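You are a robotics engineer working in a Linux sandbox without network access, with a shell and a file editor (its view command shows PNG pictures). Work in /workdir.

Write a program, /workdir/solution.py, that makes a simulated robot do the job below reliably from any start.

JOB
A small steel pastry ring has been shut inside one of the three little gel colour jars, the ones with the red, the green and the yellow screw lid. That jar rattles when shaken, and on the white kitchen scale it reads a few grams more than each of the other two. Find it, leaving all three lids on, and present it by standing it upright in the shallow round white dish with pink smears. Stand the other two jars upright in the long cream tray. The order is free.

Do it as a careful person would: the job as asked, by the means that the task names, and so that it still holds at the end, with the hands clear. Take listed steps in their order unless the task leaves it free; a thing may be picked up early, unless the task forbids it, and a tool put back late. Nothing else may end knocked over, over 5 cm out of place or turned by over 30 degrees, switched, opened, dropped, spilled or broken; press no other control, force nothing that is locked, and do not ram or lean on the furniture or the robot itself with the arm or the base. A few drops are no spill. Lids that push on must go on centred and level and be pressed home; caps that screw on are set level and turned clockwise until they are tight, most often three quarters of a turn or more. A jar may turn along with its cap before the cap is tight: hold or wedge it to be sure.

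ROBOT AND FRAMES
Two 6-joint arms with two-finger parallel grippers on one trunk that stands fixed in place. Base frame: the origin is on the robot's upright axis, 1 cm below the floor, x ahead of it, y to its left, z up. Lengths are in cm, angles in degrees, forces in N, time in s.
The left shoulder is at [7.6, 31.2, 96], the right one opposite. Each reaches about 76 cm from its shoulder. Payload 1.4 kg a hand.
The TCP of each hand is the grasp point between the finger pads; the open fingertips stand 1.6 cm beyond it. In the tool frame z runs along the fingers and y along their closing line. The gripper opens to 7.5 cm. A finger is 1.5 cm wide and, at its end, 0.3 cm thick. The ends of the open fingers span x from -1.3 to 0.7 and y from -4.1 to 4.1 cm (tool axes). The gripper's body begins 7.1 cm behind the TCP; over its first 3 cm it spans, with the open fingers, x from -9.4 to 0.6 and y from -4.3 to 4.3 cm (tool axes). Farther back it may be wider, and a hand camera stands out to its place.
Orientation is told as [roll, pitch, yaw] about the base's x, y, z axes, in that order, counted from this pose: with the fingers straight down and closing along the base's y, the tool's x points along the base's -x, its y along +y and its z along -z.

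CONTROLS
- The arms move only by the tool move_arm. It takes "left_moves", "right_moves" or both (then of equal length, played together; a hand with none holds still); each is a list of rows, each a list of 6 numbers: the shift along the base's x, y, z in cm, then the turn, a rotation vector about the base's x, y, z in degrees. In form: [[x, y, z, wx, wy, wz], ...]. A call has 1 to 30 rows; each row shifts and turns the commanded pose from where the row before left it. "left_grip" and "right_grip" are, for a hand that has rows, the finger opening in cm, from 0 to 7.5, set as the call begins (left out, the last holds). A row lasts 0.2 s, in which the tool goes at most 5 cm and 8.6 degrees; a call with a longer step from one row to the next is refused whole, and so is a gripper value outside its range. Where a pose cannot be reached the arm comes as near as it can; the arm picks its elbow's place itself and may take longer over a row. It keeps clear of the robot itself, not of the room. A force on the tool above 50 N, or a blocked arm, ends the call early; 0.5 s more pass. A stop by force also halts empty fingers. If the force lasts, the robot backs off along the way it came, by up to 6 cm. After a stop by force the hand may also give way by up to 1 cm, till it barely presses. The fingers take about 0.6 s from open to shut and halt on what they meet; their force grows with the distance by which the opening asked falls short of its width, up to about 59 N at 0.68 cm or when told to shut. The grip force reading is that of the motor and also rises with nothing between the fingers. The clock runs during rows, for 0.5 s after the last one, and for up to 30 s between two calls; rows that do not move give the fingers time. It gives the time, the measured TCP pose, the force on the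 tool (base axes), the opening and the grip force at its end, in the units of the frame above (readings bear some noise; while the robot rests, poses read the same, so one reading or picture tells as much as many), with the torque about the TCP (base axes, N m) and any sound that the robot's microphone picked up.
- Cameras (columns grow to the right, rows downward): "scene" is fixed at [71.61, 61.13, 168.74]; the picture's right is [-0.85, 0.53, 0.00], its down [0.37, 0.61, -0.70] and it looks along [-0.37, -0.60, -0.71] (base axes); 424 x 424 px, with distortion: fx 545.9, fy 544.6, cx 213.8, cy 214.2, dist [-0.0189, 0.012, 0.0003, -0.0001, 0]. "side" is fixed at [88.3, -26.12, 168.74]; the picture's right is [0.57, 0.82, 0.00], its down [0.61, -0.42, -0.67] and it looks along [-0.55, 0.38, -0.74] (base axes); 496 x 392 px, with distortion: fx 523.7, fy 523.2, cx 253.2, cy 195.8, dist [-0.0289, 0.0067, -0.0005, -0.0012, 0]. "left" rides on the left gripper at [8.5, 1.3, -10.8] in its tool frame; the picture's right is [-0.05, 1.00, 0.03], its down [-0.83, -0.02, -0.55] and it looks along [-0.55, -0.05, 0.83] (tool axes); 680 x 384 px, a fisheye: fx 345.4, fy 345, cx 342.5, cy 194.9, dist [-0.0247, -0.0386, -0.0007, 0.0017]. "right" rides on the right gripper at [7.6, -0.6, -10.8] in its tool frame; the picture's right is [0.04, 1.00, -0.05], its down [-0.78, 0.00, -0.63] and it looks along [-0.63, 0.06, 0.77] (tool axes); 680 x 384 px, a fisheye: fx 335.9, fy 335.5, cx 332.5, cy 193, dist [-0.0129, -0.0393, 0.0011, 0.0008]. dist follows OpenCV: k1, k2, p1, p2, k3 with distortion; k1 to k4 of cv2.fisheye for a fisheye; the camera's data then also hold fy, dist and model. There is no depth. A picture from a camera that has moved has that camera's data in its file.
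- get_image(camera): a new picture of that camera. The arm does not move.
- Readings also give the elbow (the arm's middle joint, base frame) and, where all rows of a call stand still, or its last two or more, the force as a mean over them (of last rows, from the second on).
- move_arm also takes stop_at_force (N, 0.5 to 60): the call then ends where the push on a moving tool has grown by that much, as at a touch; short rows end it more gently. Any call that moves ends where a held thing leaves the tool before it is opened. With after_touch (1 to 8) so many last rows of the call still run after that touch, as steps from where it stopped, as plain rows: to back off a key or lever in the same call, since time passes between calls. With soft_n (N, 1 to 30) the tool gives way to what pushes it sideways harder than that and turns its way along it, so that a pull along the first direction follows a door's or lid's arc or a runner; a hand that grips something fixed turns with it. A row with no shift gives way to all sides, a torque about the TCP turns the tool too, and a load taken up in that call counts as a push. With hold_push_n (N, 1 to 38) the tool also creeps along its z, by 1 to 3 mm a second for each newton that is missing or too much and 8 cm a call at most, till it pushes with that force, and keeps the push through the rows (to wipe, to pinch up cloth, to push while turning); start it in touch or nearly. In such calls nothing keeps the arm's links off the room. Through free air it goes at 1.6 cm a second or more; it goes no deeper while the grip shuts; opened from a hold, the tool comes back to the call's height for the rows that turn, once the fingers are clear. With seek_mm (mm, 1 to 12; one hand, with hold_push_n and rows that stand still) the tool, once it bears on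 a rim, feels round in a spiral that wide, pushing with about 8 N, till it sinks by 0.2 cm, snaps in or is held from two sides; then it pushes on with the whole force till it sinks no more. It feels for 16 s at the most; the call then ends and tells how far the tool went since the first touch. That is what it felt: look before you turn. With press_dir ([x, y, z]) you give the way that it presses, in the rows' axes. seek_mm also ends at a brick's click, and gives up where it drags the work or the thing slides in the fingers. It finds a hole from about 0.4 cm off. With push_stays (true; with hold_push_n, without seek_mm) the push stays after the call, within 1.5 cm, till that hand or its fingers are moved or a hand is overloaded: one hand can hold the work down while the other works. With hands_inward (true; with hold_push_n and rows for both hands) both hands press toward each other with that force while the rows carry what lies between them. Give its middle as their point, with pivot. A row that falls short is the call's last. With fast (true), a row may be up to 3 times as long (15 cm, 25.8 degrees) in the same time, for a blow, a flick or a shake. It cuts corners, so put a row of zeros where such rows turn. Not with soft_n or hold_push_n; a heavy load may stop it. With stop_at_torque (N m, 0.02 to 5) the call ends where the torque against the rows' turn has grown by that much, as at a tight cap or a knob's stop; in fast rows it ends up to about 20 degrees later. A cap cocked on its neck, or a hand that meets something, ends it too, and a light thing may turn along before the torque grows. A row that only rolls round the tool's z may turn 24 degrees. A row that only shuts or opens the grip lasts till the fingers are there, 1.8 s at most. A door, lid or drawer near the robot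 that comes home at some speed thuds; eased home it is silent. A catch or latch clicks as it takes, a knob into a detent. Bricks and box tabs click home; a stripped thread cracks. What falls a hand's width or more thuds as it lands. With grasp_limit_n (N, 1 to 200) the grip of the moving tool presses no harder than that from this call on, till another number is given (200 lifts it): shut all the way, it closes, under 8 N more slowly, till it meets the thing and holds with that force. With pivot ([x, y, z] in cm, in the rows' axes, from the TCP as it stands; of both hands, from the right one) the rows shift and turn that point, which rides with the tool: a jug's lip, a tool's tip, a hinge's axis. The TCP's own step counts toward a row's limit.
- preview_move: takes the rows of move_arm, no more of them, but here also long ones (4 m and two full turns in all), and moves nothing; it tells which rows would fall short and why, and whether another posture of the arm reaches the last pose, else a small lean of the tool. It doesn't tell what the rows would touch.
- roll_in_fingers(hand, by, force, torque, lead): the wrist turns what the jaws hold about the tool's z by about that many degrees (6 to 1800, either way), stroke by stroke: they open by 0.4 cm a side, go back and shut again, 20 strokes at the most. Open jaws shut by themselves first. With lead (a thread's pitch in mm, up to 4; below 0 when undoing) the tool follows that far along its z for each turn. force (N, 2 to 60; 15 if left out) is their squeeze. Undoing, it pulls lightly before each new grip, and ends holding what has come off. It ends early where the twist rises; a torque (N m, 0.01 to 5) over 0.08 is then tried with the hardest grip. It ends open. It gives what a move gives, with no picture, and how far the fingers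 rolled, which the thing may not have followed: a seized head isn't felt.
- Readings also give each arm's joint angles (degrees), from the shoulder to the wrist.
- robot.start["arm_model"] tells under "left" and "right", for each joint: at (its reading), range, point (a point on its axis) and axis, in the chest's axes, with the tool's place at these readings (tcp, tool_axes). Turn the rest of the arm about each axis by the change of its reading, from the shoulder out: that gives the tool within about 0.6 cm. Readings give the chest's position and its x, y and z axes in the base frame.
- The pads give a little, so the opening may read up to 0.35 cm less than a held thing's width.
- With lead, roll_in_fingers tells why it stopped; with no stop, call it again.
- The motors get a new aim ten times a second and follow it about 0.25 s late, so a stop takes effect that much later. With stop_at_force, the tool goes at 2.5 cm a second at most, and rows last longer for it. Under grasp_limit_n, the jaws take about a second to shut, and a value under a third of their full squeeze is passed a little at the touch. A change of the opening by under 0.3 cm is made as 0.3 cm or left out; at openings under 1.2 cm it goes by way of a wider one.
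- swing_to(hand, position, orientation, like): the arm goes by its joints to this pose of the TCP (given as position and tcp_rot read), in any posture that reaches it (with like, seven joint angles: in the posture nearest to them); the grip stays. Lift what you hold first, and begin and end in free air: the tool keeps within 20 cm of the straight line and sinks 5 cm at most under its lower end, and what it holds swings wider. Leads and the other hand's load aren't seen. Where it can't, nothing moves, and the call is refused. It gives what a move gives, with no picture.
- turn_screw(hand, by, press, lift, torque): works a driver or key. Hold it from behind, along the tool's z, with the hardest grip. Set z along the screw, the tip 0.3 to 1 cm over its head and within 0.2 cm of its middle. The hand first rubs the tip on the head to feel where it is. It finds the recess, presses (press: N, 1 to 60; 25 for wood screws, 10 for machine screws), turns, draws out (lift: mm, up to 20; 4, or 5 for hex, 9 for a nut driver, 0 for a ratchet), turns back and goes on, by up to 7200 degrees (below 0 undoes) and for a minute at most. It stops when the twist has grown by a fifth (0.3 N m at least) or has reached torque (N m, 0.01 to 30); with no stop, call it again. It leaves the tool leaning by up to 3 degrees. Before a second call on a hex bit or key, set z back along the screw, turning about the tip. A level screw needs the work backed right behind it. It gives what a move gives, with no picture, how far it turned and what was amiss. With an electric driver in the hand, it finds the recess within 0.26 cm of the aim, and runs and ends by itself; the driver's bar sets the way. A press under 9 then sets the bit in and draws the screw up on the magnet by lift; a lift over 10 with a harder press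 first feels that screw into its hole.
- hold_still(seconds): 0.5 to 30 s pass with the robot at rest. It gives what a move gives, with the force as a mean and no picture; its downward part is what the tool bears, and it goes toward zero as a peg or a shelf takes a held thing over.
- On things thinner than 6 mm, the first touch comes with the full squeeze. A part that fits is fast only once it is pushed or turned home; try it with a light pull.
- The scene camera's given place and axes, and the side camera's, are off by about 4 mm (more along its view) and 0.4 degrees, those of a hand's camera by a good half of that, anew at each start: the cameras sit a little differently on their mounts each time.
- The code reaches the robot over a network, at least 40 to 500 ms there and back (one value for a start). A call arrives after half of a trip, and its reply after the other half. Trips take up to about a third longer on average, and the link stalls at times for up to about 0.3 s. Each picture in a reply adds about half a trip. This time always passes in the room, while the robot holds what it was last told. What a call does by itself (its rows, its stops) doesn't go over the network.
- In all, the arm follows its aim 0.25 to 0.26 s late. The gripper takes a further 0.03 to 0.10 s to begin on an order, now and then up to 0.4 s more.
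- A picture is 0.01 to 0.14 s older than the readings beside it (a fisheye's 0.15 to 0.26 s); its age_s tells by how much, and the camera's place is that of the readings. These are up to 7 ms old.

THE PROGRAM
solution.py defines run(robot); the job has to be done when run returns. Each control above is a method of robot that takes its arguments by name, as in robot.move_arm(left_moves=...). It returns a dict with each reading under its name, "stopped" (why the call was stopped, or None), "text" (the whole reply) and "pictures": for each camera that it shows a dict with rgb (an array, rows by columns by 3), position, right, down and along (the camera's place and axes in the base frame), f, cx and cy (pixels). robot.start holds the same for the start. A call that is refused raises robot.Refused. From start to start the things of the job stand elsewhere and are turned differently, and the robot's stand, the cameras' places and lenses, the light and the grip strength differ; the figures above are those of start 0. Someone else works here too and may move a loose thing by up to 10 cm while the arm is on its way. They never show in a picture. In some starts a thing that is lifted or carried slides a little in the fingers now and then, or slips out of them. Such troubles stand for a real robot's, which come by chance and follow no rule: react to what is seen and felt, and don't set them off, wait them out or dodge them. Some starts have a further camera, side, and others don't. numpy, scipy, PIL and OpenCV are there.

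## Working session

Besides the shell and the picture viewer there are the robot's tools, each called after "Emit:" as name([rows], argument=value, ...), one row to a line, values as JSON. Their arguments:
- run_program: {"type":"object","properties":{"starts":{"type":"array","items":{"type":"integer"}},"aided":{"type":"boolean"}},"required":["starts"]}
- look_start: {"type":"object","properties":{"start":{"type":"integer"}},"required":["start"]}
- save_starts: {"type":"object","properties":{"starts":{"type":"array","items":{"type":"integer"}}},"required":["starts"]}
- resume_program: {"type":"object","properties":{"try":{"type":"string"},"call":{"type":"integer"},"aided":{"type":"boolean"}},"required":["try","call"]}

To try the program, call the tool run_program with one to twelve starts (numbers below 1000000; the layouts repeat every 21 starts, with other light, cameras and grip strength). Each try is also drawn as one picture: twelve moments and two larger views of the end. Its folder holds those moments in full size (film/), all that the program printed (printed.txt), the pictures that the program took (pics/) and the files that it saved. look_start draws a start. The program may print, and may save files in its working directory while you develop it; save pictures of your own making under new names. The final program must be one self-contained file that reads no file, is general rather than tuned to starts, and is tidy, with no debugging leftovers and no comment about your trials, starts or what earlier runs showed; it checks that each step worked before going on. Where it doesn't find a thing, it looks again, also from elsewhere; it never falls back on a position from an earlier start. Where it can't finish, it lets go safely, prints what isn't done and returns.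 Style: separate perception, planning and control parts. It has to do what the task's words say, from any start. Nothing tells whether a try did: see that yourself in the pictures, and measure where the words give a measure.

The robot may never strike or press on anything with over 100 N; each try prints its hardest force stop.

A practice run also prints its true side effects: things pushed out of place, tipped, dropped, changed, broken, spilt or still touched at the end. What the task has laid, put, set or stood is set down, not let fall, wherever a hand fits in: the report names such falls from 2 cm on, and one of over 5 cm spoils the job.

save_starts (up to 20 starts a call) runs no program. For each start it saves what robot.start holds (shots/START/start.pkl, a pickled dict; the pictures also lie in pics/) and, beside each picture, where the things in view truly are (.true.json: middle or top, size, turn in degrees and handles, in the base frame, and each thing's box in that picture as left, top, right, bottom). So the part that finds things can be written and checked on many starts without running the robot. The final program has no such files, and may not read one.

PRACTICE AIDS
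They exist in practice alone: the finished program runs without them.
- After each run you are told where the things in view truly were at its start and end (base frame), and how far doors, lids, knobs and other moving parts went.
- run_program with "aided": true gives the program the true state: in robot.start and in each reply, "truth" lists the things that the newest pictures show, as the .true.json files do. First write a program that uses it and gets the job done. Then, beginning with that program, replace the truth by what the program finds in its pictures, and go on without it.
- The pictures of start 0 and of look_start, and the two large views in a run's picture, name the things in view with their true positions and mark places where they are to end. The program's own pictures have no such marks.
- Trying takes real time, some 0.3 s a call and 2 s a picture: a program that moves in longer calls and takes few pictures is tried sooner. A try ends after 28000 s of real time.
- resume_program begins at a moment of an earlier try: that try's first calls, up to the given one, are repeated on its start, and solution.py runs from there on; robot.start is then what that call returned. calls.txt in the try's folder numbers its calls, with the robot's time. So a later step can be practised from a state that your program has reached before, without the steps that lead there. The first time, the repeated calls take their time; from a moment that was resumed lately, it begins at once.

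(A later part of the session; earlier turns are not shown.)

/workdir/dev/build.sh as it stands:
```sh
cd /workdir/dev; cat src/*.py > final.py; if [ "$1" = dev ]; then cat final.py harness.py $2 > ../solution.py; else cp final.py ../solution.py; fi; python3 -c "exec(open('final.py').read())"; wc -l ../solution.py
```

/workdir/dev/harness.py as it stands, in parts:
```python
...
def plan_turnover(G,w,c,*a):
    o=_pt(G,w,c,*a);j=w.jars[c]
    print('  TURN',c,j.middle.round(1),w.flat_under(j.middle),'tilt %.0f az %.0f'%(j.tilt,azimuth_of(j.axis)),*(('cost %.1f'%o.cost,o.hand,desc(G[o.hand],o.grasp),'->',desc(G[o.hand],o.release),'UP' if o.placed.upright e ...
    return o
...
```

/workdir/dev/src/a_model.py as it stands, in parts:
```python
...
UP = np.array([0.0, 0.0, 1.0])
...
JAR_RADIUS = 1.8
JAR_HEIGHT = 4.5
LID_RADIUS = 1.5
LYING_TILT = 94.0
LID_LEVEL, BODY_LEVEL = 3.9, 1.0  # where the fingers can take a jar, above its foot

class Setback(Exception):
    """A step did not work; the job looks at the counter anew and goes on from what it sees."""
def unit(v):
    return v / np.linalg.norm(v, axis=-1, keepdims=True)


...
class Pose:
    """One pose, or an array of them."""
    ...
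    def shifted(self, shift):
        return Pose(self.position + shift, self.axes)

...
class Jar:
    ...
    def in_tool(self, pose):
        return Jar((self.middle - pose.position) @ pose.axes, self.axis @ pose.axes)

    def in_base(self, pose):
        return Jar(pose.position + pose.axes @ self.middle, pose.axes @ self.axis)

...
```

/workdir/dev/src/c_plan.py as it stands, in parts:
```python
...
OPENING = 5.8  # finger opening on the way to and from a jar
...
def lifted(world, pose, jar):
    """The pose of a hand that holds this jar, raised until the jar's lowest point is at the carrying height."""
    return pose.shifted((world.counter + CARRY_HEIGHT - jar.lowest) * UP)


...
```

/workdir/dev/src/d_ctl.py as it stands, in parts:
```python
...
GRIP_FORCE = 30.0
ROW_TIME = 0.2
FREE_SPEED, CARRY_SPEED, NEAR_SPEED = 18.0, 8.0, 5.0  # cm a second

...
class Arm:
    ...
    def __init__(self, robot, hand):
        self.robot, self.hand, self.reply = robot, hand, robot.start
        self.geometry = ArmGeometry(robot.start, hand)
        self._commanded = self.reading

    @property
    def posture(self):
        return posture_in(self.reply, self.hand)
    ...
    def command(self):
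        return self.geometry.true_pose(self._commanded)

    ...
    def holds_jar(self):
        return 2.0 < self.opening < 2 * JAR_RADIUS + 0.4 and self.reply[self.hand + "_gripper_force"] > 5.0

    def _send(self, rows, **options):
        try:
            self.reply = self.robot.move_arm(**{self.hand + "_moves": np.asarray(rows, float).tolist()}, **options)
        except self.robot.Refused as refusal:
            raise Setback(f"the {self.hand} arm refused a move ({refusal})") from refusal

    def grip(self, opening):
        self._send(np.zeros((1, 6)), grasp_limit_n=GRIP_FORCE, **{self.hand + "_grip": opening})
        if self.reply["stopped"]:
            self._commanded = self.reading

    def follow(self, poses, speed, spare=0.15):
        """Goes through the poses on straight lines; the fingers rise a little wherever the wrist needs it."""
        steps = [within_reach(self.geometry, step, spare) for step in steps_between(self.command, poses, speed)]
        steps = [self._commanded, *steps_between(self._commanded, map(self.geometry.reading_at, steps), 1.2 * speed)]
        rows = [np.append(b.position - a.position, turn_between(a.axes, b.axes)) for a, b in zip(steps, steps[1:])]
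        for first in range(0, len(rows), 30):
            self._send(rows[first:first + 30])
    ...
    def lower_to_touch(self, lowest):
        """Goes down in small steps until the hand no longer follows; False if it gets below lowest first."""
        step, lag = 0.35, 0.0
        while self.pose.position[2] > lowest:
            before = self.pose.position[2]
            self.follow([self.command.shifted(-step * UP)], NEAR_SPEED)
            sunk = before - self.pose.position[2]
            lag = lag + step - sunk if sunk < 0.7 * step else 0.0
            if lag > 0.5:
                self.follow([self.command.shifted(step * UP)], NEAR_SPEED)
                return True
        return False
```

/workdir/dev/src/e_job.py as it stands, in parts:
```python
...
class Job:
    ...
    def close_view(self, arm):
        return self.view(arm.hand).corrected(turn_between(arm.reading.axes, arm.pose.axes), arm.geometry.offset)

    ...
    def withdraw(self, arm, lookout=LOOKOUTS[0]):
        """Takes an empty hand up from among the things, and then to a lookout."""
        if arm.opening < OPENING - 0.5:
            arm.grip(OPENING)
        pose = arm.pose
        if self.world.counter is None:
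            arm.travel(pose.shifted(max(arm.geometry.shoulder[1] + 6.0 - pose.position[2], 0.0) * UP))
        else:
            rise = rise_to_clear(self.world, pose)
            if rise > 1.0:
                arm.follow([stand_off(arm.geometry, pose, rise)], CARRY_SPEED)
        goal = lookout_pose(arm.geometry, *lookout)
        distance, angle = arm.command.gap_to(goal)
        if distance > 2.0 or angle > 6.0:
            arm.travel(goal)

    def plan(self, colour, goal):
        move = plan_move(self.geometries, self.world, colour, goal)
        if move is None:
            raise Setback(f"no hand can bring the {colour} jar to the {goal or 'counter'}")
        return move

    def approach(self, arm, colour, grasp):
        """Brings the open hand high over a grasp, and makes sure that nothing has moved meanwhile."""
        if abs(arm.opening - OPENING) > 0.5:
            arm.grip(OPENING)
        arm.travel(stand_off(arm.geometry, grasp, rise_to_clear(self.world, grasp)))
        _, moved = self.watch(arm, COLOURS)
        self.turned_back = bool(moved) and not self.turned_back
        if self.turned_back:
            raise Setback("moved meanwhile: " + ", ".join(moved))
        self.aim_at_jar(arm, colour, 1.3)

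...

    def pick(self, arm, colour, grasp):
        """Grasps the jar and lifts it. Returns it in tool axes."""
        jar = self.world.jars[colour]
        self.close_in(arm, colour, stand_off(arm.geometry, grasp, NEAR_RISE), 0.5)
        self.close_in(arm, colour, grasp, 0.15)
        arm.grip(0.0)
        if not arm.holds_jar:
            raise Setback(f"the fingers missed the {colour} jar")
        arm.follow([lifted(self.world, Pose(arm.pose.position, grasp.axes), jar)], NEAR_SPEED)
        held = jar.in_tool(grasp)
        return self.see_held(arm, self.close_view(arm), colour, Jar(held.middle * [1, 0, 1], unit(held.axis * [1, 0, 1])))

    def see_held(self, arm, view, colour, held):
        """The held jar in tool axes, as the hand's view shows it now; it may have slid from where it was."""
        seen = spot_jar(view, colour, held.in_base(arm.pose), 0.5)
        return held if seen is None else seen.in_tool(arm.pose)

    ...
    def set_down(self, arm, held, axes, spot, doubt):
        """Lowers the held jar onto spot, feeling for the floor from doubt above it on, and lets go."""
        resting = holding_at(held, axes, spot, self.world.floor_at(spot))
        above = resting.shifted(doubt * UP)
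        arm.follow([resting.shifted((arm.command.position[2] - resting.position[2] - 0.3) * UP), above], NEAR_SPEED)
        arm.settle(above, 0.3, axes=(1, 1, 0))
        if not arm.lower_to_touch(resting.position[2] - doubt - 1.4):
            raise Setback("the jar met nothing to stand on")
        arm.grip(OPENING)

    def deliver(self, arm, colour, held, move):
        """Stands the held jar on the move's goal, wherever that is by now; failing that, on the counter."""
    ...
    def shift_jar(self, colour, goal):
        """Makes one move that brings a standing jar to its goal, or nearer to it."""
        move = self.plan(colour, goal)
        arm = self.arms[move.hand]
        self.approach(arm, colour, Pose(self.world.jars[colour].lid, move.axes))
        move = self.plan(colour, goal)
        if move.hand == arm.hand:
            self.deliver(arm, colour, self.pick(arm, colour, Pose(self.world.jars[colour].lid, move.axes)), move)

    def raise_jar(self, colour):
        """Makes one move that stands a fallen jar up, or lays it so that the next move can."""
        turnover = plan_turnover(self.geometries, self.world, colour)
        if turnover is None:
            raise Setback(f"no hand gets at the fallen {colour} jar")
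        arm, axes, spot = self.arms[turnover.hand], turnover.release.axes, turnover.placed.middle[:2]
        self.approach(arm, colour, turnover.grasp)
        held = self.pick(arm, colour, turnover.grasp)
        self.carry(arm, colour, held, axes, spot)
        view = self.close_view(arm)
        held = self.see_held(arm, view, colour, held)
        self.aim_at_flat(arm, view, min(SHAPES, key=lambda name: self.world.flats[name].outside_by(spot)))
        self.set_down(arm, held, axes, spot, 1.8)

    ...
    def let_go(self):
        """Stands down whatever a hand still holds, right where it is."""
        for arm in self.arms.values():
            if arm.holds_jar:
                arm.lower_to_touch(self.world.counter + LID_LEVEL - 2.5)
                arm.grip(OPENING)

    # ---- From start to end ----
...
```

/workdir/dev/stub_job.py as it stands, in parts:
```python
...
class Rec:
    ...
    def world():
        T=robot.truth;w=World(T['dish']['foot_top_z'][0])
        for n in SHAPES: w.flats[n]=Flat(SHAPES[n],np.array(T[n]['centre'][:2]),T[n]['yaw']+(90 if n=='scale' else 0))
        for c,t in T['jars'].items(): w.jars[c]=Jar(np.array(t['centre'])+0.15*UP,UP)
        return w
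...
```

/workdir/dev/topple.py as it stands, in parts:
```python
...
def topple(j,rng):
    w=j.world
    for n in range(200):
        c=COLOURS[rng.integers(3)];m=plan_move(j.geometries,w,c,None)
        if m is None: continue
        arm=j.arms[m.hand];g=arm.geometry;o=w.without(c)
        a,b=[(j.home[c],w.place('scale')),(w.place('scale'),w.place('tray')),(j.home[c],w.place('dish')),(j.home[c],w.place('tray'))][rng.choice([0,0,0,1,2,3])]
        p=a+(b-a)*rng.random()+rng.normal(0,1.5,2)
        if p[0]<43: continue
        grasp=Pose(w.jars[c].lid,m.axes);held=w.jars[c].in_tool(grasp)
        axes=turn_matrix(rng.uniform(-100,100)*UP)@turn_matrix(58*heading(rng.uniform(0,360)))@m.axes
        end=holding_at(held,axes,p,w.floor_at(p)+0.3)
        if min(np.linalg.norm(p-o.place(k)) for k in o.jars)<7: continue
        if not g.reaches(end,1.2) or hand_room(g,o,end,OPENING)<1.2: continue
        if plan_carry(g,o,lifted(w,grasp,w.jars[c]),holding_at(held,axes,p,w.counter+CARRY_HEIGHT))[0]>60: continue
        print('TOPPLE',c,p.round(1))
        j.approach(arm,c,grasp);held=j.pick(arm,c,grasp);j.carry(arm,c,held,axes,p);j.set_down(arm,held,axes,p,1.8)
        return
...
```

```bash
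cd /workdir/dev; python3 - <<'E'
import re
def sub(f,a,b,n=1):
    s=open(f).read(); assert s.count(a)>=1,(f,a); assert n is None or s.count(a)==n,(f,a,s.count(a)); open(f,'w').write(s.replace(a,b))
d='src/d_ctl.py';e='src/e_job.py'
sub(d,"        self._commanded = self.reading\n\n    @property\n    def posture","        self._commanded, self._squeezing = self.reading, False\n\n    @property\n    def posture")
sub(d,"""        return 2.0 < self.opening < 2 * JAR_RADIUS + 0.4 and self.reply[self.hand + "_gripper_force"] > 5.0""",
"""        return self._squeezing and 2.0 < self.opening < JAR_HEIGHT + 0.6 and self.reply[self.hand + "_gripper_force"] > 5.0""")
sub(d,"""    def grip(self, opening):
        self._send(np.zeros((1, 6)), grasp_limit_n=GRIP_FORCE, **{self.hand + "_grip": opening})
        if self.reply["stopped"]:
            self._commanded = self.reading
""","""    def grip(self, opening):
        self._send(np.zeros((1, 6)), grasp_limit_n=GRIP_FORCE, **{self.hand + "_grip": float(opening)})
        self._squeezing = opening == 0.0
        if self.reply["stopped"]:
            self._commanded = self.reading

    def release(self):
        \"\"\"Opens shut fingers just wide enough to leave a jar free between them.\"\"\"
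        if self._squeezing:
            self.grip(min(max(self.opening, 2 * LID_RADIUS) + 2.1, 7.5))
""")
sub(d,"""            if lag > 0.5:
                self.follow([self.command.shifted(step * UP)], NEAR_SPEED)
""","""            if lag > TOUCH_LAG:
                self.follow([self.command.shifted(0.6 * lag * UP)], NEAR_SPEED)
""")
sub(d,"ROW_TIME = 0.2\n","TOUCH_LAG = 1.3  # a hand that trails its command by more than its joints' friction explains rests on something\nROW_TIME = 0.2\n")
sub(e,"""        if arm.opening < OPENING - 0.5:
            arm.grip(OPENING)
        pose = arm.pose
""","""        pose = arm.pose
""")
sub(e,"""    def approach(self, arm, colour, grasp):""","""    def approach(self, arm, colour, grasp, opening=OPENING):""")
sub(e,"""        if abs(arm.opening - OPENING) > 0.5:
            arm.grip(OPENING)
""","""        if abs(arm.opening - opening) > 0.3:
            arm.grip(opening)
""")
sub(e,"""    def pick(self, arm, colour, grasp):
        \"\"\"Grasps the jar and lifts it. Returns it in tool axes.\"\"\"
        jar = self.world.jars[colour]
""","""    def pick(self, arm, colour, grasp, held):
        \"\"\"Grasps the jar and lifts it. Takes it as it should then be in tool axes, and returns it as it is.\"\"\"
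""")
sub(e,"""        arm.follow([lifted(self.world, Pose(arm.pose.position, grasp.axes), jar)], NEAR_SPEED)
        held = jar.in_tool(grasp)
        return self.see_held(arm, self.close_view(arm), colour, Jar(held.middle * [1, 0, 1], unit(held.axis * [1, 0, 1])))
""","""        arm.follow([lifted(self.world, Pose(arm.pose.position, grasp.axes), held.in_base(grasp))], NEAR_SPEED)
        return self.see_held(arm, self.close_view(arm), colour, held)
""")
sub(e,"""            raise Setback("the jar met nothing to stand on")
        arm.grip(OPENING)
""","""            raise Setback("the jar met nothing to stand on")
        arm.release()
""")
sub(e,"""        move = self.plan(colour, goal)
        if move.hand == arm.hand:
            self.deliver(arm, colour, self.pick(arm, colour, Pose(self.world.jars[colour].lid, move.axes)), move)
""","""        move, jar = self.plan(colour, goal), self.world.jars[colour]
        if move.hand == arm.hand:
            grasp = Pose(jar.lid, move.axes)
            self.deliver(arm, colour, self.pick(arm, colour, grasp, jar.in_tool(grasp)), move)
""")
sub(e,"""        self.approach(arm, colour, turnover.grasp)
        held = self.pick(arm, colour, turnover.grasp)
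""","""        self.approach(arm, colour, turnover.grasp, turnover.opening)
        held = self.pick(arm, colour, turnover.grasp, turnover.held)
""")
sub(e,"""                arm.lower_to_touch(self.world.counter + LID_LEVEL - 2.5)
                arm.grip(OPENING)
""","""                arm.lower_to_touch(self.world.counter + LID_LEVEL - 2.5)
            arm.release()
""")
sub('src/a_model.py',"LID_LEVEL, BODY_LEVEL = 3.9, 1.0  # where the fingers can take a jar, above its foot","LID_LEVEL = 3.9  # where the fingers take a standing jar, above its foot")
sub('topple.py',"held=j.pick(arm,c,grasp);","held=j.pick(arm,c,grasp,held);")
sub('harness.py',"('cost %.1f'%o.cost,o.hand,","('cost %.1f'%o.cost,o.opening,o.hand,")
E
grep -n BODY_LEVEL src/*.py; sh build.sh dev topple.py
```

```text
1719 ../solution.py
```

Emit:
run_program(starts=[28,36,40,41], aided=true)

```text
start 28: the program ran to its end; ended at 351 s after 201 calls; force stops 0; side effects: none; picture: runs/017_start28/film.png
truly, at the start (base frame, cm): gel color jar middle [59.0, 15.5, 91.2], turned -92.0 degrees; pot tray top [47.7, 14.9, 89.4], turned -89.0 degrees; gel color jar middle [61.6, -7.6, 91.2], turned -106.0 degrees; gel color jar middle [61.2, 3.9, 91.2], turned -76.0 degrees; mixing dish middle [44.3, -3.6, 89.9], turned -2.0 degrees; kitchen scale tare button middle [53.2, -32.0, 91.1], slid to -0.0 (shut 0.0, open 0.2); pot tray middle [47.7, 14.9, 89.8], turned -89.0 degrees; kitchen scale middle [60.1, -24.4, 90.0], turned -75.0 degrees; jar lid middle [59.0, 15.5, 93.1], turned -92.0 degrees; teaspoon middle [60.2, -46.7, 89.9], turned -1.0 degrees; top supply cabinet drawer middle [64.8, -18.7, 76.3], slid to 0.0 (shut 0.0, open 47.5); jar lid middle [61.6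, -7.6, 93.1], turned -106.0 degrees; jar lid middle [61.2, 3.9, 93.1], turned -76.0 degrees; right island cupboard door middle [43.0, 23.9, 49.7], turned to 0.0 degrees (shut 0.0, open 108.0); second supply cabinet drawer middle [64.8, -18.7, 62.1], slid to 0.0 (shut 0.0, open 47.5)
truly, at the end (base frame, cm): gel color jar middle [59.0, 15.5, 91.2], turned -92.0 degrees; pot tray top [47.5, 15.7, 89.4], turned -96.0 degrees; gel color jar middle [61.6, -7.6, 91.2], turned -106.0 degrees; gel color jar middle [47.6, 11.2, 91.6], turned 30.0 degrees; mixing dish middle [44.5, -4.0, 89.9], turned -5.0 degrees; kitchen scale tare button middle [53.2, -32.0, 91.1], slid to -0.0 (shut 0.0, open 0.2); pot tray middle [47.5, 15.7, 89.8], turned -96.0 degrees; jar lid middle [47.6, 11.2, 93.5], turned 30.0 degrees; kitchen scale middle [60.1, -24.4, 90.0], turned -75.0 degrees; jar lid middle [59.0, 15.5, 93.1], turned -92.0 degrees; teaspoon middle [60.2, -46.7, 89.9], turned -1.0 degrees
truly, parts that move: kitchen scale tare button slides from 0 (shut) to 2 (open) mm: -0 at the start, -0 to -0 on the way, -0 at the end; top supply cabinet drawer slides from 0 (shut) to 475 (open) mm: 0 at the start, 0 to 0 on the way, 0 at the end; right island cupboard door turns from 0 (shut) to 108 (open) degrees: 0 at the start, 0 to 0 on the way, 0 at the end; second supply cabinet drawer slides from 0 (shut) to 475 (open) mm: 0 at the start, 0 to 0 on the way, 0 at the end

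start 36: the program ran to its end; ended at 112 s after 59 calls; force stops 0; side effects: gel yellow tipped; picture: runs/017_start36/film.png
truly, at the start (base frame, cm): gel color jar middle [65.9, -5.6, 93.0], turned -99.0 degrees; pot tray top [53.9, 17.9, 91.2], turned 99.0 degrees; gel color jar middle [67.9, 15.2, 93.0], turned -77.0 degrees; gel color jar middle [65.9, 3.7, 93.0], turned -94.0 degrees; mixing dish middle [52.4, -7.2, 91.6], turned 156.0 degrees; pot tray middle [53.9, 17.9, 91.6], turned 99.0 degrees; kitchen scale tare button middle [59.9, -31.5, 92.8], slid to -0.0 (shut 0.0, open 0.2); kitchen scale middle [66.7, -23.9, 91.8], turned -75.0 degrees; teaspoon middle [62.0, -47.3, 91.6], turned 8.0 degrees; jar lid middle [67.9, 15.2, 94.9], turned -77.0 degrees; top supply cabinet drawer middle [71.9, -18.8, 78.0], slid to 0.0 (shut 0.0, open 47.5); jar lid middle [65.9, -5.6, 94.9], turned -99.0 degrees; jar lid middle [65.9, 3.7, 94.9], turned -94.0 degrees; right island cupboard door middle [50.7, 24.1, 51.5], turned to 0.0 degrees (shut 0.0, open 108.0); second supply cabinet drawer middle [71.9, -18.8, 63.8], slid to 0.0 (shut 0.0, open 47.5); left island cupboard door middle [49.8, 52.9, 51.5], turned to 0.0 degrees (shut 0.0, open 108.0)
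truly, at the end (base frame, cm): gel color jar middle [65.9, -5.6, 93.0], turned -99.0 degrees; pot tray top [53.9, 17.9, 91.2], turned 99.0 degrees; gel color jar middle [80.2, 33.5, 92.6], turned 89.0 degrees; gel color jar middle [65.9, 3.7, 93.0], turned -94.0 degrees; mixing dish middle [52.4, -7.2, 91.6], turned 156.0 degrees; kitchen scale tare button middle [59.9, -31.5, 92.8], slid to -0.0 (shut 0.0, open 0.2); pot tray middle [53.9, 17.9, 91.6], turned 99.0 degrees; teaspoon middle [62.0, -47.3, 91.6], turned 8.0 degrees
truly, parts that move: kitchen scale tare button slides from 0 (shut) to 2 (open) mm: -0 at the start, -0 to -0 on the way, -0 at the end; top supply cabinet drawer slides from 0 (shut) to 475 (open) mm: 0 at the start, 0 to 0 on the way, 0 at the end; right island cupboard door turns from 0 (shut) to 108 (open) degrees: 0 at the start, 0 to 0 on the way, 0 at the end; second supply cabinet drawer slides from 0 (shut) to 475 (open) mm: 0 at the start, 0 to 0 on the way, 0 at the end; left island cupboard door turns from 0 (shut) to 108 (open) degrees: 0 at the start, 0 to 0 on the way, 0 at the end

start 40: the program ran to its end; ended at 211 s after 148 calls; force stops 0; side effects: gel red tipped; picture: runs/017_start40/film.png
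truly, at the start (base frame, cm): gel color jar middle [60.6, -2.9, 91.5], turned -97.0 degrees; pot tray top [50.9, 8.2, 89.7], turned 90.0 degrees; gel color jar middle [62.6, -11.8, 91.5], turned -112.0 degrees; gel color jar middle [64.0, 9.0, 91.5], turned -109.0 degrees; mixing dish middle [50.2, -10.4, 90.1], turned -22.0 degrees; kitchen scale tare button middle [46.5, -36.4, 91.3], slid to -0.0 (shut 0.0, open 0.2); kitchen scale middle [53.2, -28.7, 90.3], turned -74.0 degrees; pot tray middle [50.9, 8.2, 90.1], turned 90.0 degrees; jar lid middle [64.0, 9.0, 93.4], turned -109.0 degrees; teaspoon middle [56.6, -51.3, 90.1], turned -24.0 degrees; top supply cabinet drawer middle [65.1, -26.9, 76.5], slid to 0.0 (shut 0.0, open 47.5); jar lid middle [62.6, -11.8, 93.4], turned -112.0 degrees; bag of sugar middle [61.9, 33.3, 57.9], turned -60.0 degrees; jar lid middle [60.6, -2.9, 93.4], turned -97.0 degrees; right island cupboard door middle [48.7, 18.1, 50.0], turned to 0.0 degrees (shut 0.0, open 108.0); second supply cabinet drawer middle [65.1, -26.9, 62.3], slid to 0.0 (shut 0.0, open 47.5)
truly, at the end (base frame, cm): gel color jar middle [56.7, -14.6, 91.9], turned -110.0 degrees; pot tray top [51.3, 8.4, 89.7], turned 88.0 degrees; gel color jar middle [62.6, -11.8, 91.5], turned -112.0 degrees; gel color jar middle [64.0, 9.0, 91.5], turned -109.0 degrees; mixing dish middle [50.2, -10.4, 90.1], turned -22.0 degrees; kitchen scale tare button middle [46.5, -36.4, 91.3], slid to -0.0 (shut 0.0, open 0.2); kitchen scale middle [53.2, -28.7, 90.3], turned -74.0 degrees; teaspoon middle [56.6, -51.3, 90.1], turned -24.0 degrees; pot tray middle [51.3, 8.4, 90.1], turned 88.0 degrees; jar lid middle [56.7, -14.6, 90.0], turned -110.0 degrees
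truly, parts that move: kitchen scale tare button slides from 0 (shut) to 2 (open) mm: -0 at the start, -0 to -0 on the way, -0 at the end; top supply cabinet drawer slides from 0 (shut) to 475 (open) mm: 0 at the start, 0 to 0 on the way, 0 at the end; right island cupboard door turns from 0 (shut) to 108 (open) degrees: 0 at the start, 0 to 0 on the way, 0 at the end; second supply cabinet drawer slides from 0 (shut) to 475 (open) mm: 0 at the start, 0 to 0 on the way, 0 at the end

start 41: the program ran to its end; ended at 462 s after 341 calls; force stops 0; side effects: none; picture: runs/017_start41/film.png
truly, at the start (base frame, cm): gel color jar middle [62.9, 7.8, 92.6], turned -111.0 degrees; pot tray top [49.3, 18.8, 90.8], turned -90.0 degrees; gel color jar middle [58.3, -12.9, 92.6], turned -114.0 degrees; gel color jar middle [60.3, -5.9, 92.6], turned -96.0 degrees; mixing dish middle [47.0, -10.1, 91.3], turned 77.0 degrees; kitchen scale middle [49.5, -31.0, 91.4], turned -41.0 degrees; pot tray middle [49.3, 18.8, 91.2], turned -90.0 degrees; kitchen scale tare button middle [48.1, -41.1, 92.5], slid to -0.0 (shut 0.0, open 0.2); jar lid middle [58.3, -12.9, 94.5], turned -114.0 degrees; top supply cabinet drawer middle [61.9, -26.6, 77.7], slid to 0.0 (shut 0.0, open 47.5); teaspoon middle [49.8, -52.7, 91.3], turned 5.0 degrees; jar lid middle [60.3, -5.9, 94.5], turned -96.0 degrees; jar lid middle [62.9, 7.8, 94.5], turned -111.0 degrees; second supply cabinet drawer middle [61.9, -26.6, 63.5], slid to 0.0 (shut 0.0, open 47.5); right island cupboard door middle [47.0, 18.9, 51.1], turned to 0.0 degrees (shut 0.0, open 108.0)
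truly, at the end (base frame, cm): gel color jar middle [49.3, 14.4, 93.0], turned -89.0 degrees; pot tray top [48.9, 18.9, 90.8], turned -91.0 degrees; gel color jar middle [49.6, -31.3, 94.4], turned 109.0 degrees; gel color jar middle [50.8, -0.8, 92.6], turned -129.0 degrees; mixing dish middle [47.0, -10.1, 91.3], turned 77.0 degrees; jar lid middle [49.6, -31.3, 96.3], turned 109.0 degrees; kitchen scale tare button middle [48.1, -41.1, 92.5], slid to -0.0 (shut 0.0, open 0.2); kitchen scale middle [49.5, -31.0, 91.4], turned -41.0 degrees; pot tray middle [48.9, 18.9, 91.2], turned -91.0 degrees; jar lid middle [49.3, 14.4, 94.9], turned -89.0 degrees; teaspoon middle [49.8, -52.7, 91.3], turned 5.0 degrees
truly, parts that move: kitchen scale tare button slides from 0 (shut) to 2 (open) mm: -0 at the start, -0 to -0 on the way, -0 at the end; top supply cabinet drawer slides from 0 (shut) to 475 (open) mm: 0 at the start, 0 to 0 on the way, 0 at the end; second supply cabinet drawer slides from 0 (shut) to 475 (open) mm: 0 at the start, 0 to 0 on the way, 0 at the end; right island cupboard door turns from 0 (shut) to 108 (open) degrees: 0 at the start, 0 to 0 on the way, 0 at the end
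```

```bash
cd /workdir/runs; for s in 28 36 40 41; do echo == $s; grep -v -E ' aim [0-9]|aimflat True' 017_start$s/out.txt | cut -c1-200 | head -70; done
```

```text
== 28
cams ['scene', 'right', 'left', 'side']
7.0 #9 survey dz -0.1 common [-0.  0.] rel [0.  0.  0.  0.  0.3 0.1] tilts [] bare 94
TOPPLE green [54.7 -2.9]
   hang [-0.4 -0.   0.1]  2.88 foot 3.1 tilt 7
   touch True 0.4 green [55.2, -3.5] dish [10.9  0.5] foot -0.5 tilt 53 2.88
  !JAR green [55.2, -3.5, 91.6] [56.9, -2.1, 90.8] 94 set_down 84.2 [55.22, -2.73, 92.68] [27.01, -36.01, 110.72]
  !JAR green [56.9, -2.1, 90.8] [56.0, -2.1, 90.8] 94 g/look_over_counter/withdraw 86.4 [54.0, -1.9, 102.37] [27.01, -36.01, 110.72]
89.7 #53 survey dz -0.1 common [-0.   0.1] rel [0.  0.2 0.  0.  0.2 0.1] tilts [(94, 94)] bare 77
  TURN green [55.9 -1.8 90.8] None tilt 94 az 90 cost 6.9 5.2 left sw -35 p 46 yz -0.00 -> sw 114 p -48 yz -0.00 UP [47.8 10.7] tray
   #63 aim None [-0.2  1.  -0. ]
Setback the green jar is not where it was
  !JAR green [56.0, -2.1, 90.8] [54.8, -2.1, 90.8] 94 g/look_over_counter/withdraw 114.1 [53.44, 2.75, 99.5] [27.01, -36.01, 110.72]
117.3 #69 survey dz -0.1 common [0.  0.1] rel [0.1 0.3 0.1 0.  0.3 0.1] tilts [(94, 94)] bare 79
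  TURN green [54.8 -1.8 90.8] None tilt 94 az 90 cost 5.0 5.2 left sw -58 p 46 yz 0.17 -> sw -111 p -44 yz -0.00 UP [47.8 12.2] tray
   hang [ 0.4 -0.1 -0.3]  2.9 foot 2.6 tilt 94
   hang [ 0.2  0.1 -0.3]  2.9 foot 3.8 tilt 7
   touch True 0.7 green [47.9, 11.9] tray [3.  0.1] foot 0.4 tilt 4 2.9
  !MOVED dish [44.3, -3.6, 89.9] [44.5, -4.0, 89.9] raise_jar/set_down 170.9 [47.76, 11.39, 93.41] [27.01, -36.01, 110.72]
178.2 #112 survey dz -0.0 common [-0.   0.1] rel [0.  0.  0.  0.1 0.2 0.1] tilts [] bare 84
178.2 #116 survey dz -0.0 common [-0.   0.1] rel [0.  0.  0.  0.1 0.2 0.1] tilts [] bare 83
TOPPLE green [49.9 11. ]
   hang [ 0.4 -0.1 -0. ]  2.9 foot 2.8 tilt 2
   touch True 0.1 green [50.5, 10.6] tray [4.3 2.7] foot -0.4 tilt 60 2.9
  !JAR green [50.5, 10.6, 92.0] [50.7, 12.1, 91.2] 94 set_down 283.2 [50.76, 12.32, 92.18] [27.01, -36.01, 110.73]
289.3 #160 survey dz -0.0 common [-0. -0.] rel [0.  0.2 0.  0.1 0.3 0.1] tilts [(94, 94)] bare 88
  TURN green [50.7 12.3 91.1] tray tilt 94 az 82 cost 2.6 5.2 left sw -78 p 50 yz 0.17 -> sw -109 p -44 yz -0.00 UP [47.8 10.6] tray
   #165 aim None [-0.4  0.3 -0. ]
  !MOVED tray [47.7, 14.9, 89.8] [47.3, 15.5, 89.8] raise_jar/pick 316.6 [51.19, 13.36, 91.36] [27.01, -36.01, 110.73]
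  !MOVED tray [47.3, 15.5, 89.8] [47.4, 15.7, 91.4] raise_jar/pick 318.4 [51.02, 13.52, 94.53] [27.01, -36.01, 110.73]
   hang [ 0.  -0.  -0.2]  2.94 foot 2.7 tilt 94
  !MOVED tray [47.4, 15.7, 91.4] [47.5, 15.7, 89.8] raise_jar/carry 320.4 [50.63, 13.21, 94.59] [27.01, -36.01, 110.73]
   hang [ 0.1  0.1 -0.2]  2.94 foot 3.6 tilt 1
   touch True 1.0 green [47.6, 11.2] tray [4.5 0.6] foot 0.4 tilt 1 2.94
349.7 #202 survey dz 0.0 common [-0. -0.] rel [0.  0.  0.  0.1 0.  0.1] tilts [] bare 89
real time 635 calls 202
== 36
cams ['scene', 'right', 'left', 'side']
7.7 #9 survey dz -0.2 common [0.2 0. ] rel [0.1 0.1 0.  0.1 0.2 0.1] tilts [] bare 94
TOPPLE yellow [60.4 15.7]
   hang [ 0.2  0.  -0. ]  2.92 foot 3.9 tilt 1
   touch True 1.8 yellow [60.0, 14.9] tray [-3.9 -5.6] foot 1.2 tilt 59 2.92
  !JAR yellow [60.0, 14.9, 94.8] [67.6, 16.5, 92.6] 94 set_down 71.4 [59.88, 16.8, 95.81] [27.22, -36.1, 111.1]
  !JAR yellow [67.6, 16.5, 92.6] [80.2, 33.3, 92.6] 94 g/look_over_counter/withdraw 73.8 [59.49, 17.21, 103.52] [27.22, -36.1, 111.1]
78.1 #48 survey dz -0.3 common [0.1 0. ] rel [0.1 0.1 0.9 0.  0.2 0.1] tilts [(94, 94)] bare 191
  TURN yellow [79.7 34.2 92.4] None tilt 94 az 4 None
Setback no hand gets at the fallen yellow jar
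78.1 #52 survey dz -0.3 common [0.1 0. ] rel [0.1 0.1 0.9 0.1 0.2 0.1] tilts [(94, 94)] bare 191
  TURN yellow [79.8 34.2 92.5] None tilt 94 az 4 None
Setback no hand gets at the fallen yellow jar
78.1 #56 survey dz -0.3 common [0.1 0.1] rel [0.1 0.1 0.9 0.1 0.2 0.1] tilts [(94, 94)] bare 191
  TURN yellow [79.7 34.2 92.4] None tilt 94 az 4 None
Setback no hand gets at the fallen yellow jar
78.1 #60 survey dz -0.3 common [0.1 0.1] rel [0.1 0.1 0.9 0.1 0.1 0.1] tilts [(90, 94)] bare 190
  TURN yellow [79.6 34.  92.3] None tilt 90 az 172 None
Setback no hand gets at the fallen yellow jar
real time 168 calls 60
== 40
cams ['scene', 'right', 'left']
7.1 #8 survey dz -0.9 common [-0.   0.3] rel [0.  0.1 0.  0.1 0.5 0.2] tilts [] bare 59
TOPPLE red [51.1  9.7]
   hang [ 0.3 -0.4  0.2]  2.93 foot 4.0 tilt 0
   touch True -0.2 red [51.5, 9.7] tray [ 1.5 -0.6] foot -0.4 tilt 57 2.93
  !JAR red [51.5, 9.7, 92.3] [54.5, 7.6, 91.5] 94 set_down 54.4 [50.86, 6.58, 94.47] [27.17, -36.08, 110.77]
59.9 #47 survey dz -0.9 common [0.1 0.3] rel [0.2 0.1 0.1 0.1 0.5 0.3] tilts [(98, 94)] bare 61
  TURN red [54.7  7.7 90.7] tray tilt 98 az -98 cost 6.2 5.2 right sw 32 p 47 yz -0.17 -> sw 126 p -44 yz -0.00 UP [51.2  5.3] tray
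  !MOVED tray [50.9, 8.2, 90.1] [51.3, 8.4, 90.1] raise_jar/pick 87.8 [26.84, 34.37, 113.33] [54.33, 5.43, 90.81]
   hang [0.1 0.3 0.2]  2.9 foot 2.6 tilt 95
   hang [-0.   0.   0.1]  2.9 foot 3.8 tilt 2
   touch True 0.5 red [50.0, 5.6] tray [-2.8  1.2] foot 0.4 tilt 3 2.9
124.7 #90 survey dz -0.8 common [0.1 0.3] rel [0.2 0.1 0.1 0.1 0.2 0.2] tilts [] bare 57
TOPPLE red [ 54.6 -19.4]
   hang [ 0.1  0.1 -0.5]  2.81 foot 2.2 tilt 1
   touch True 1.1 red [56.1, -20.2] scale [5.1 7.4] foot 1.5 tilt 63 2.81
  !JAR red [56.1, -20.2, 93.8] [56.7, -14.6, 91.9] 180 set_down 181.9 [26.84, 34.37, 113.33] [55.11, -19.19, 93.55]
187.7 #135 survey dz -0.9 common [-0.   0.4] rel [0.2 0.2 0.1 0.  0.6 0.2] tilts [(0, 180)] bare 69
TOPPLE yellow [ 56.8 -24.1]
   #144 aim None [-0.7  1.   0.5]
Setback the yellow jar is not where it was
209.8 #149 survey dz -0.9 common [-0.   0.5] rel [0.2 0.2 0.1 0.1 0.6 0.2] tilts [(0, 180)] bare 69
real time 267 calls 149
== 41
cams ['scene', 'right', 'left']
6.6 #8 survey dz -0.5 common [-0.3  0.3] rel [0.2 0.  0.1 0.1 0.2 0.2] tilts [] bare 106
TOPPLE red [55.4 13. ]
   hang [0.2 0.1 0.1]  2.9 foot 3.8 tilt 1
  !MOVED tray [49.3, 18.8, 91.2] [48.9, 18.9, 91.2] set_down 44.7 [55.17, 11.79, 93.53] [27.14, -36.14, 110.7]
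   touch True 1.0 red [55.5, 13.1] tray [5.7 6.7] foot -0.4 tilt 61 2.9
  !JAR red [55.5, 13.1, 93.3] [57.3, 11.7, 92.2] 94 set_down 50.1 [55.14, 11.79, 93.69] [27.14, -36.14, 110.7]
56.0 #43 survey dz -0.5 common [-0.3  0.3] rel [0.3 0.  0.1 0.  0.3 0.2] tilts [(94, 94)] bare 107
  TURN red [57.  11.7 91.7] None tilt 94 az -102 cost 8.3 6.4 left sw 7 p 40 yz 0.00 -> sw -71 p 30 yz 0.00 lie [48.4 15. ] tray
  !JAR red [57.1, 12.0, 92.2] [56.8, 12.2, 94.5] 94 raise_jar/pick 86.6 [56.88, 12.27, 94.4] [27.14, -36.14, 110.7]
   hang [ 0.4  0.2 -0.4]  4.63 foot 1.4 tilt 94
  !JAR red [56.8, 12.2, 94.5] [56.9, 12.1, 96.1] 94 raise_jar/carry 88.1 [57.02, 12.35, 96.0] [27.14, -36.14, 110.7]
  !JAR red [56.9, 12.1, 96.1] [55.5, 12.5, 96.5] 95 raise_jar/carry 89.3 [55.63, 12.69, 96.34] [27.14, -36.14, 110.7]
  !JAR red [55.5, 12.5, 96.5] [54.3, 13.0, 95.9] 96 raise_jar/carry 90.6 [54.34, 13.16, 95.8] [27.14, -36.14, 110.7]
  !JAR red [54.3, 13.0, 95.9] [53.1, 13.4, 95.8] 96 raise_jar/carry 91.9 [53.19, 13.63, 95.79] [27.14, -36.14, 110.7]
  !JAR red [53.1, 13.4, 95.8] [51.9, 13.9, 96.5] 96 raise_jar/carry 93.1 [51.97, 14.07, 96.45] [27.14, -36.14, 110.7]
  !JAR red [51.9, 13.9, 96.5] [50.9, 14.3, 96.5] 97 raise_jar/carry 94.4 [50.89, 14.53, 96.51] [27.14, -36.14, 110.7]
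  !JAR red [50.9, 14.3, 96.5] [49.7, 14.8, 95.7] 96 raise_jar/carry 95.7 [49.68, 15.0, 95.9] [27.14, -36.14, 110.7]
  !JAR red [49.7, 14.8, 95.7] [48.8, 15.1, 95.8] 96 raise_jar/carry 96.8 [48.8, 15.29, 96.02] [27.14, -36.14, 110.7]
   hang [ 0.1 -0.  -0.2]  4.63 foot 2.6 tilt 96
  !JAR red [48.8, 15.1, 95.8] [48.8, 15.1, 93.8] 95 raise_jar/set_down 98.5 [48.68, 15.13, 94.03] [27.14, -36.14, 110.7]
  !JAR red [49.1, 14.9, 93.3] [49.0, 14.9, 92.8] 96 raise_jar/set_down 102.9 [48.94, 14.83, 92.99] [27.14, -36.14, 110.7]
   touch True 1.1 red [49.0, 14.9] tray [3.9 0.2] foot -0.5 tilt 97 4.63
114.7 #87 survey dz -0.5 common [-0.3  0.3] rel [0.4 0.  0.1 0.  0.1 0.2] tilts [(94, 94)] bare 95
  TURN red [48.4 15.3 92.1] tray tilt 94 az 176 cost 0.1 5.2 left sw 16 p 46 yz 0.00 -> sw -114 p -48 yz -0.00 UP [48.6 14.5] tray
   hang [-0.1  0.1  0.1]  2.93 foot 1.8 tilt 92
   hang [ 0.  -0.  -0.1]  2.93 foot 3.1 tilt 2
   touch True 1.0 red [49.0, 14.5] tray [4.4 0.2] foot 0.4 tilt 5 2.93
177.0 #134 survey dz -0.4 common [-0.3  0.2] rel [0.1 0.  0.1 0.1 0.1 0.2] tilts [] bare 97
TOPPLE yellow [ 56.4 -17.2]
   hang [-0.2 -0.  -0.2]  2.93 foot 4.1 tilt 0
   touch True 1.5 yellow [56.4, -18.2] dish [ -5.8 -11. ] foot -0.3 tilt 58 2.93
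  !JAR yellow [56.4, -18.2, 93.2] [59.3, -16.9, 92.2] 94 set_down 230.8 [28.16, 36.3, 110.7] [56.05, -16.94, 94.89]
  !JAR yellow [59.3, -16.9, 92.2] [63.9, -13.8, 92.2] 94 g/look_over_counter/withdraw 232.7 [28.16, 36.3, 110.7] [55.39, -17.91, 102.78]
236.3 #170 survey dz -0.4 common [-0.3  0.2] rel [0.2 0.1 0.1 0.  0.3 0.1] tilts [(98, 94)] bare 112
  TURN yellow [ 63.5 -13.5  91.8] None tilt 98 az 128 cost 8.5 6.4 right sw 23 p 44 yz -0.07 -> sw 32 p 34 yz -0.00 lie [ 56.7 -13. ] None
  !JAR yellow [63.8, -13.7, 92.2] [63.8, -13.6, 96.4] 94 raise_jar/pick 264.2 [28.16, 36.3, 110.7] [62.92, -14.22, 96.89]
   hang [ 0.   0.  -0.4]  4.47 foot 3.3 tilt 94
  !JAR yellow [63.8, -13.6, 96.4] [60.7, -13.9, 94.4] 92 raise_jar/carry 265.9 [28.16, 36.3, 110.7] [59.83, -14.33, 95.21]
  !JAR yellow [60.7, -13.9, 94.4] [57.4, -13.5, 95.9] 90 raise_jar/carry 267.3 [28.16, 36.3, 110.7] [56.67, -14.02, 96.83]
   hang [ 0.1 -0.  -0.1]  4.47 foot 3.3 tilt 90
  !JAR yellow [57.4, -13.5, 96.0] [57.1, -13.6, 93.5] 90 raise_jar/set_down 269.2 [28.16, 36.3, 110.7] [56.49, -14.24, 94.35]
   touch True 0.6 yellow [57.7, -13.3] dish [ -0.7 -11.1] foot -0.6 tilt 92 4.47
283.8 #206 survey dz -0.4 common [-0.3  0.1] rel [0.2 0.1 0.1 0.  0.3 0.1] tilts [(98, 94)] bare 105
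  TURN yellow [ 57.5 -12.9  91.9] None tilt 98 az 142 cost 1.3 5.2 right sw -58 p 46 yz 0.00 -> sw 121 p -52 yz -0.00 UP [ 49.2 -31. ] scale
   hang [ 0.1  0.  -0.3]  2.93 foot 3.5 tilt 94
   hang [-0.  -0.1  0.1]  2.93 foot 3.3 tilt 1
   touch True 1.1 yellow [49.5, -31.2] scale [-0.2 -0.1] foot 1.8 tilt 4 2.93
344.2 #253 survey dz -0.4 common [-0.2  0.1] rel [0.2 0.  0.  0.  0.2 0.1] tilts [] bare 126
TOPPLE green [ 55.8 -16.3]
   hang [ 0.2  0.  -0.2]  2.9 foot 4.2 tilt 0
   touch True 1.1 green [56.8, -16.0] dish [ -3.5 -10.9] foot -0.7 tilt 51 2.95
  !JAR green [56.8, -16.0, 93.0] [57.3, -13.9, 92.2] 94 set_down 390.4 [28.16, 36.3, 110.7] [55.45, -15.06, 93.76]
396.7 #293 survey dz -0.4 common [-0.2  0. ] rel [0.2 0.2 0.  0.  0.2 0.1] tilts [(94, 94)] bare 115
  TURN green [ 56.7 -14.   91.8] None tilt 94 az 142 cost 2.6 5.2 right sw -45 p 42 yz -0.00 -> sw 117 p -48 yz -0.00 UP [50.7 -1.3] None
   hang [-0.3 -0.  -0.2]  2.97 foot 2.8 tilt 93
   hang [ 0.1 -0.1 -0.1]  2.97 foot 2.8 tilt 8
   touch True 0.6 green [50.8, -1.2] dish [ 9.5 -1.7] foot -0.1 tilt 7 2.95
461.2 #342 survey dz -0.3 common [-0.2  0. ] rel [0.1 0.  0.  0.  0.2 0.1] tilts [] bare 120
real time 651 calls 342
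```

```bash
cd /workdir/dev; cat see.py crop.py; python3 see.py 2 017_start28:62:63 017_start40:143:144 017_start40:131:135
```

```text
exec(open('/workdir/dev/lib.py').read())
ims=[]
for a in sys.argv[2:]:
    run,i,j=a.split(':')
    for k,c,p,last,T in pics(run,int(i),int(j)):
        im=upr(c,p['rgb']).copy();cv2.putText(im,f'{run} {k} {c}',(5,20),0,0.6,(255,0,255),2);ims.append(im)
montage(ims,int(sys.argv[1]),'/workdir/dev/m0.png')
exec(open('/workdir/dev/lib.py').read())
ims=[]
for a in sys.argv[2:]:
    run,i,j,col=a.split(':')
    for k,c,p,last,T in pics(run,int(i),int(j)):
        v=mk(c,p,last);im=v.sample(p['rgb'],crop_points(v,np.array(T[col]['centre']),0.13))
        im=cv2.resize(upr(c,im),None,fx=2,fy=2);cv2.putText(im,f'{k} {c}',(5,15),0,0.5,(255,0,255),1);ims.append(im)
montage(ims,int(sys.argv[1]),'/workdir/dev/m0.png')
```

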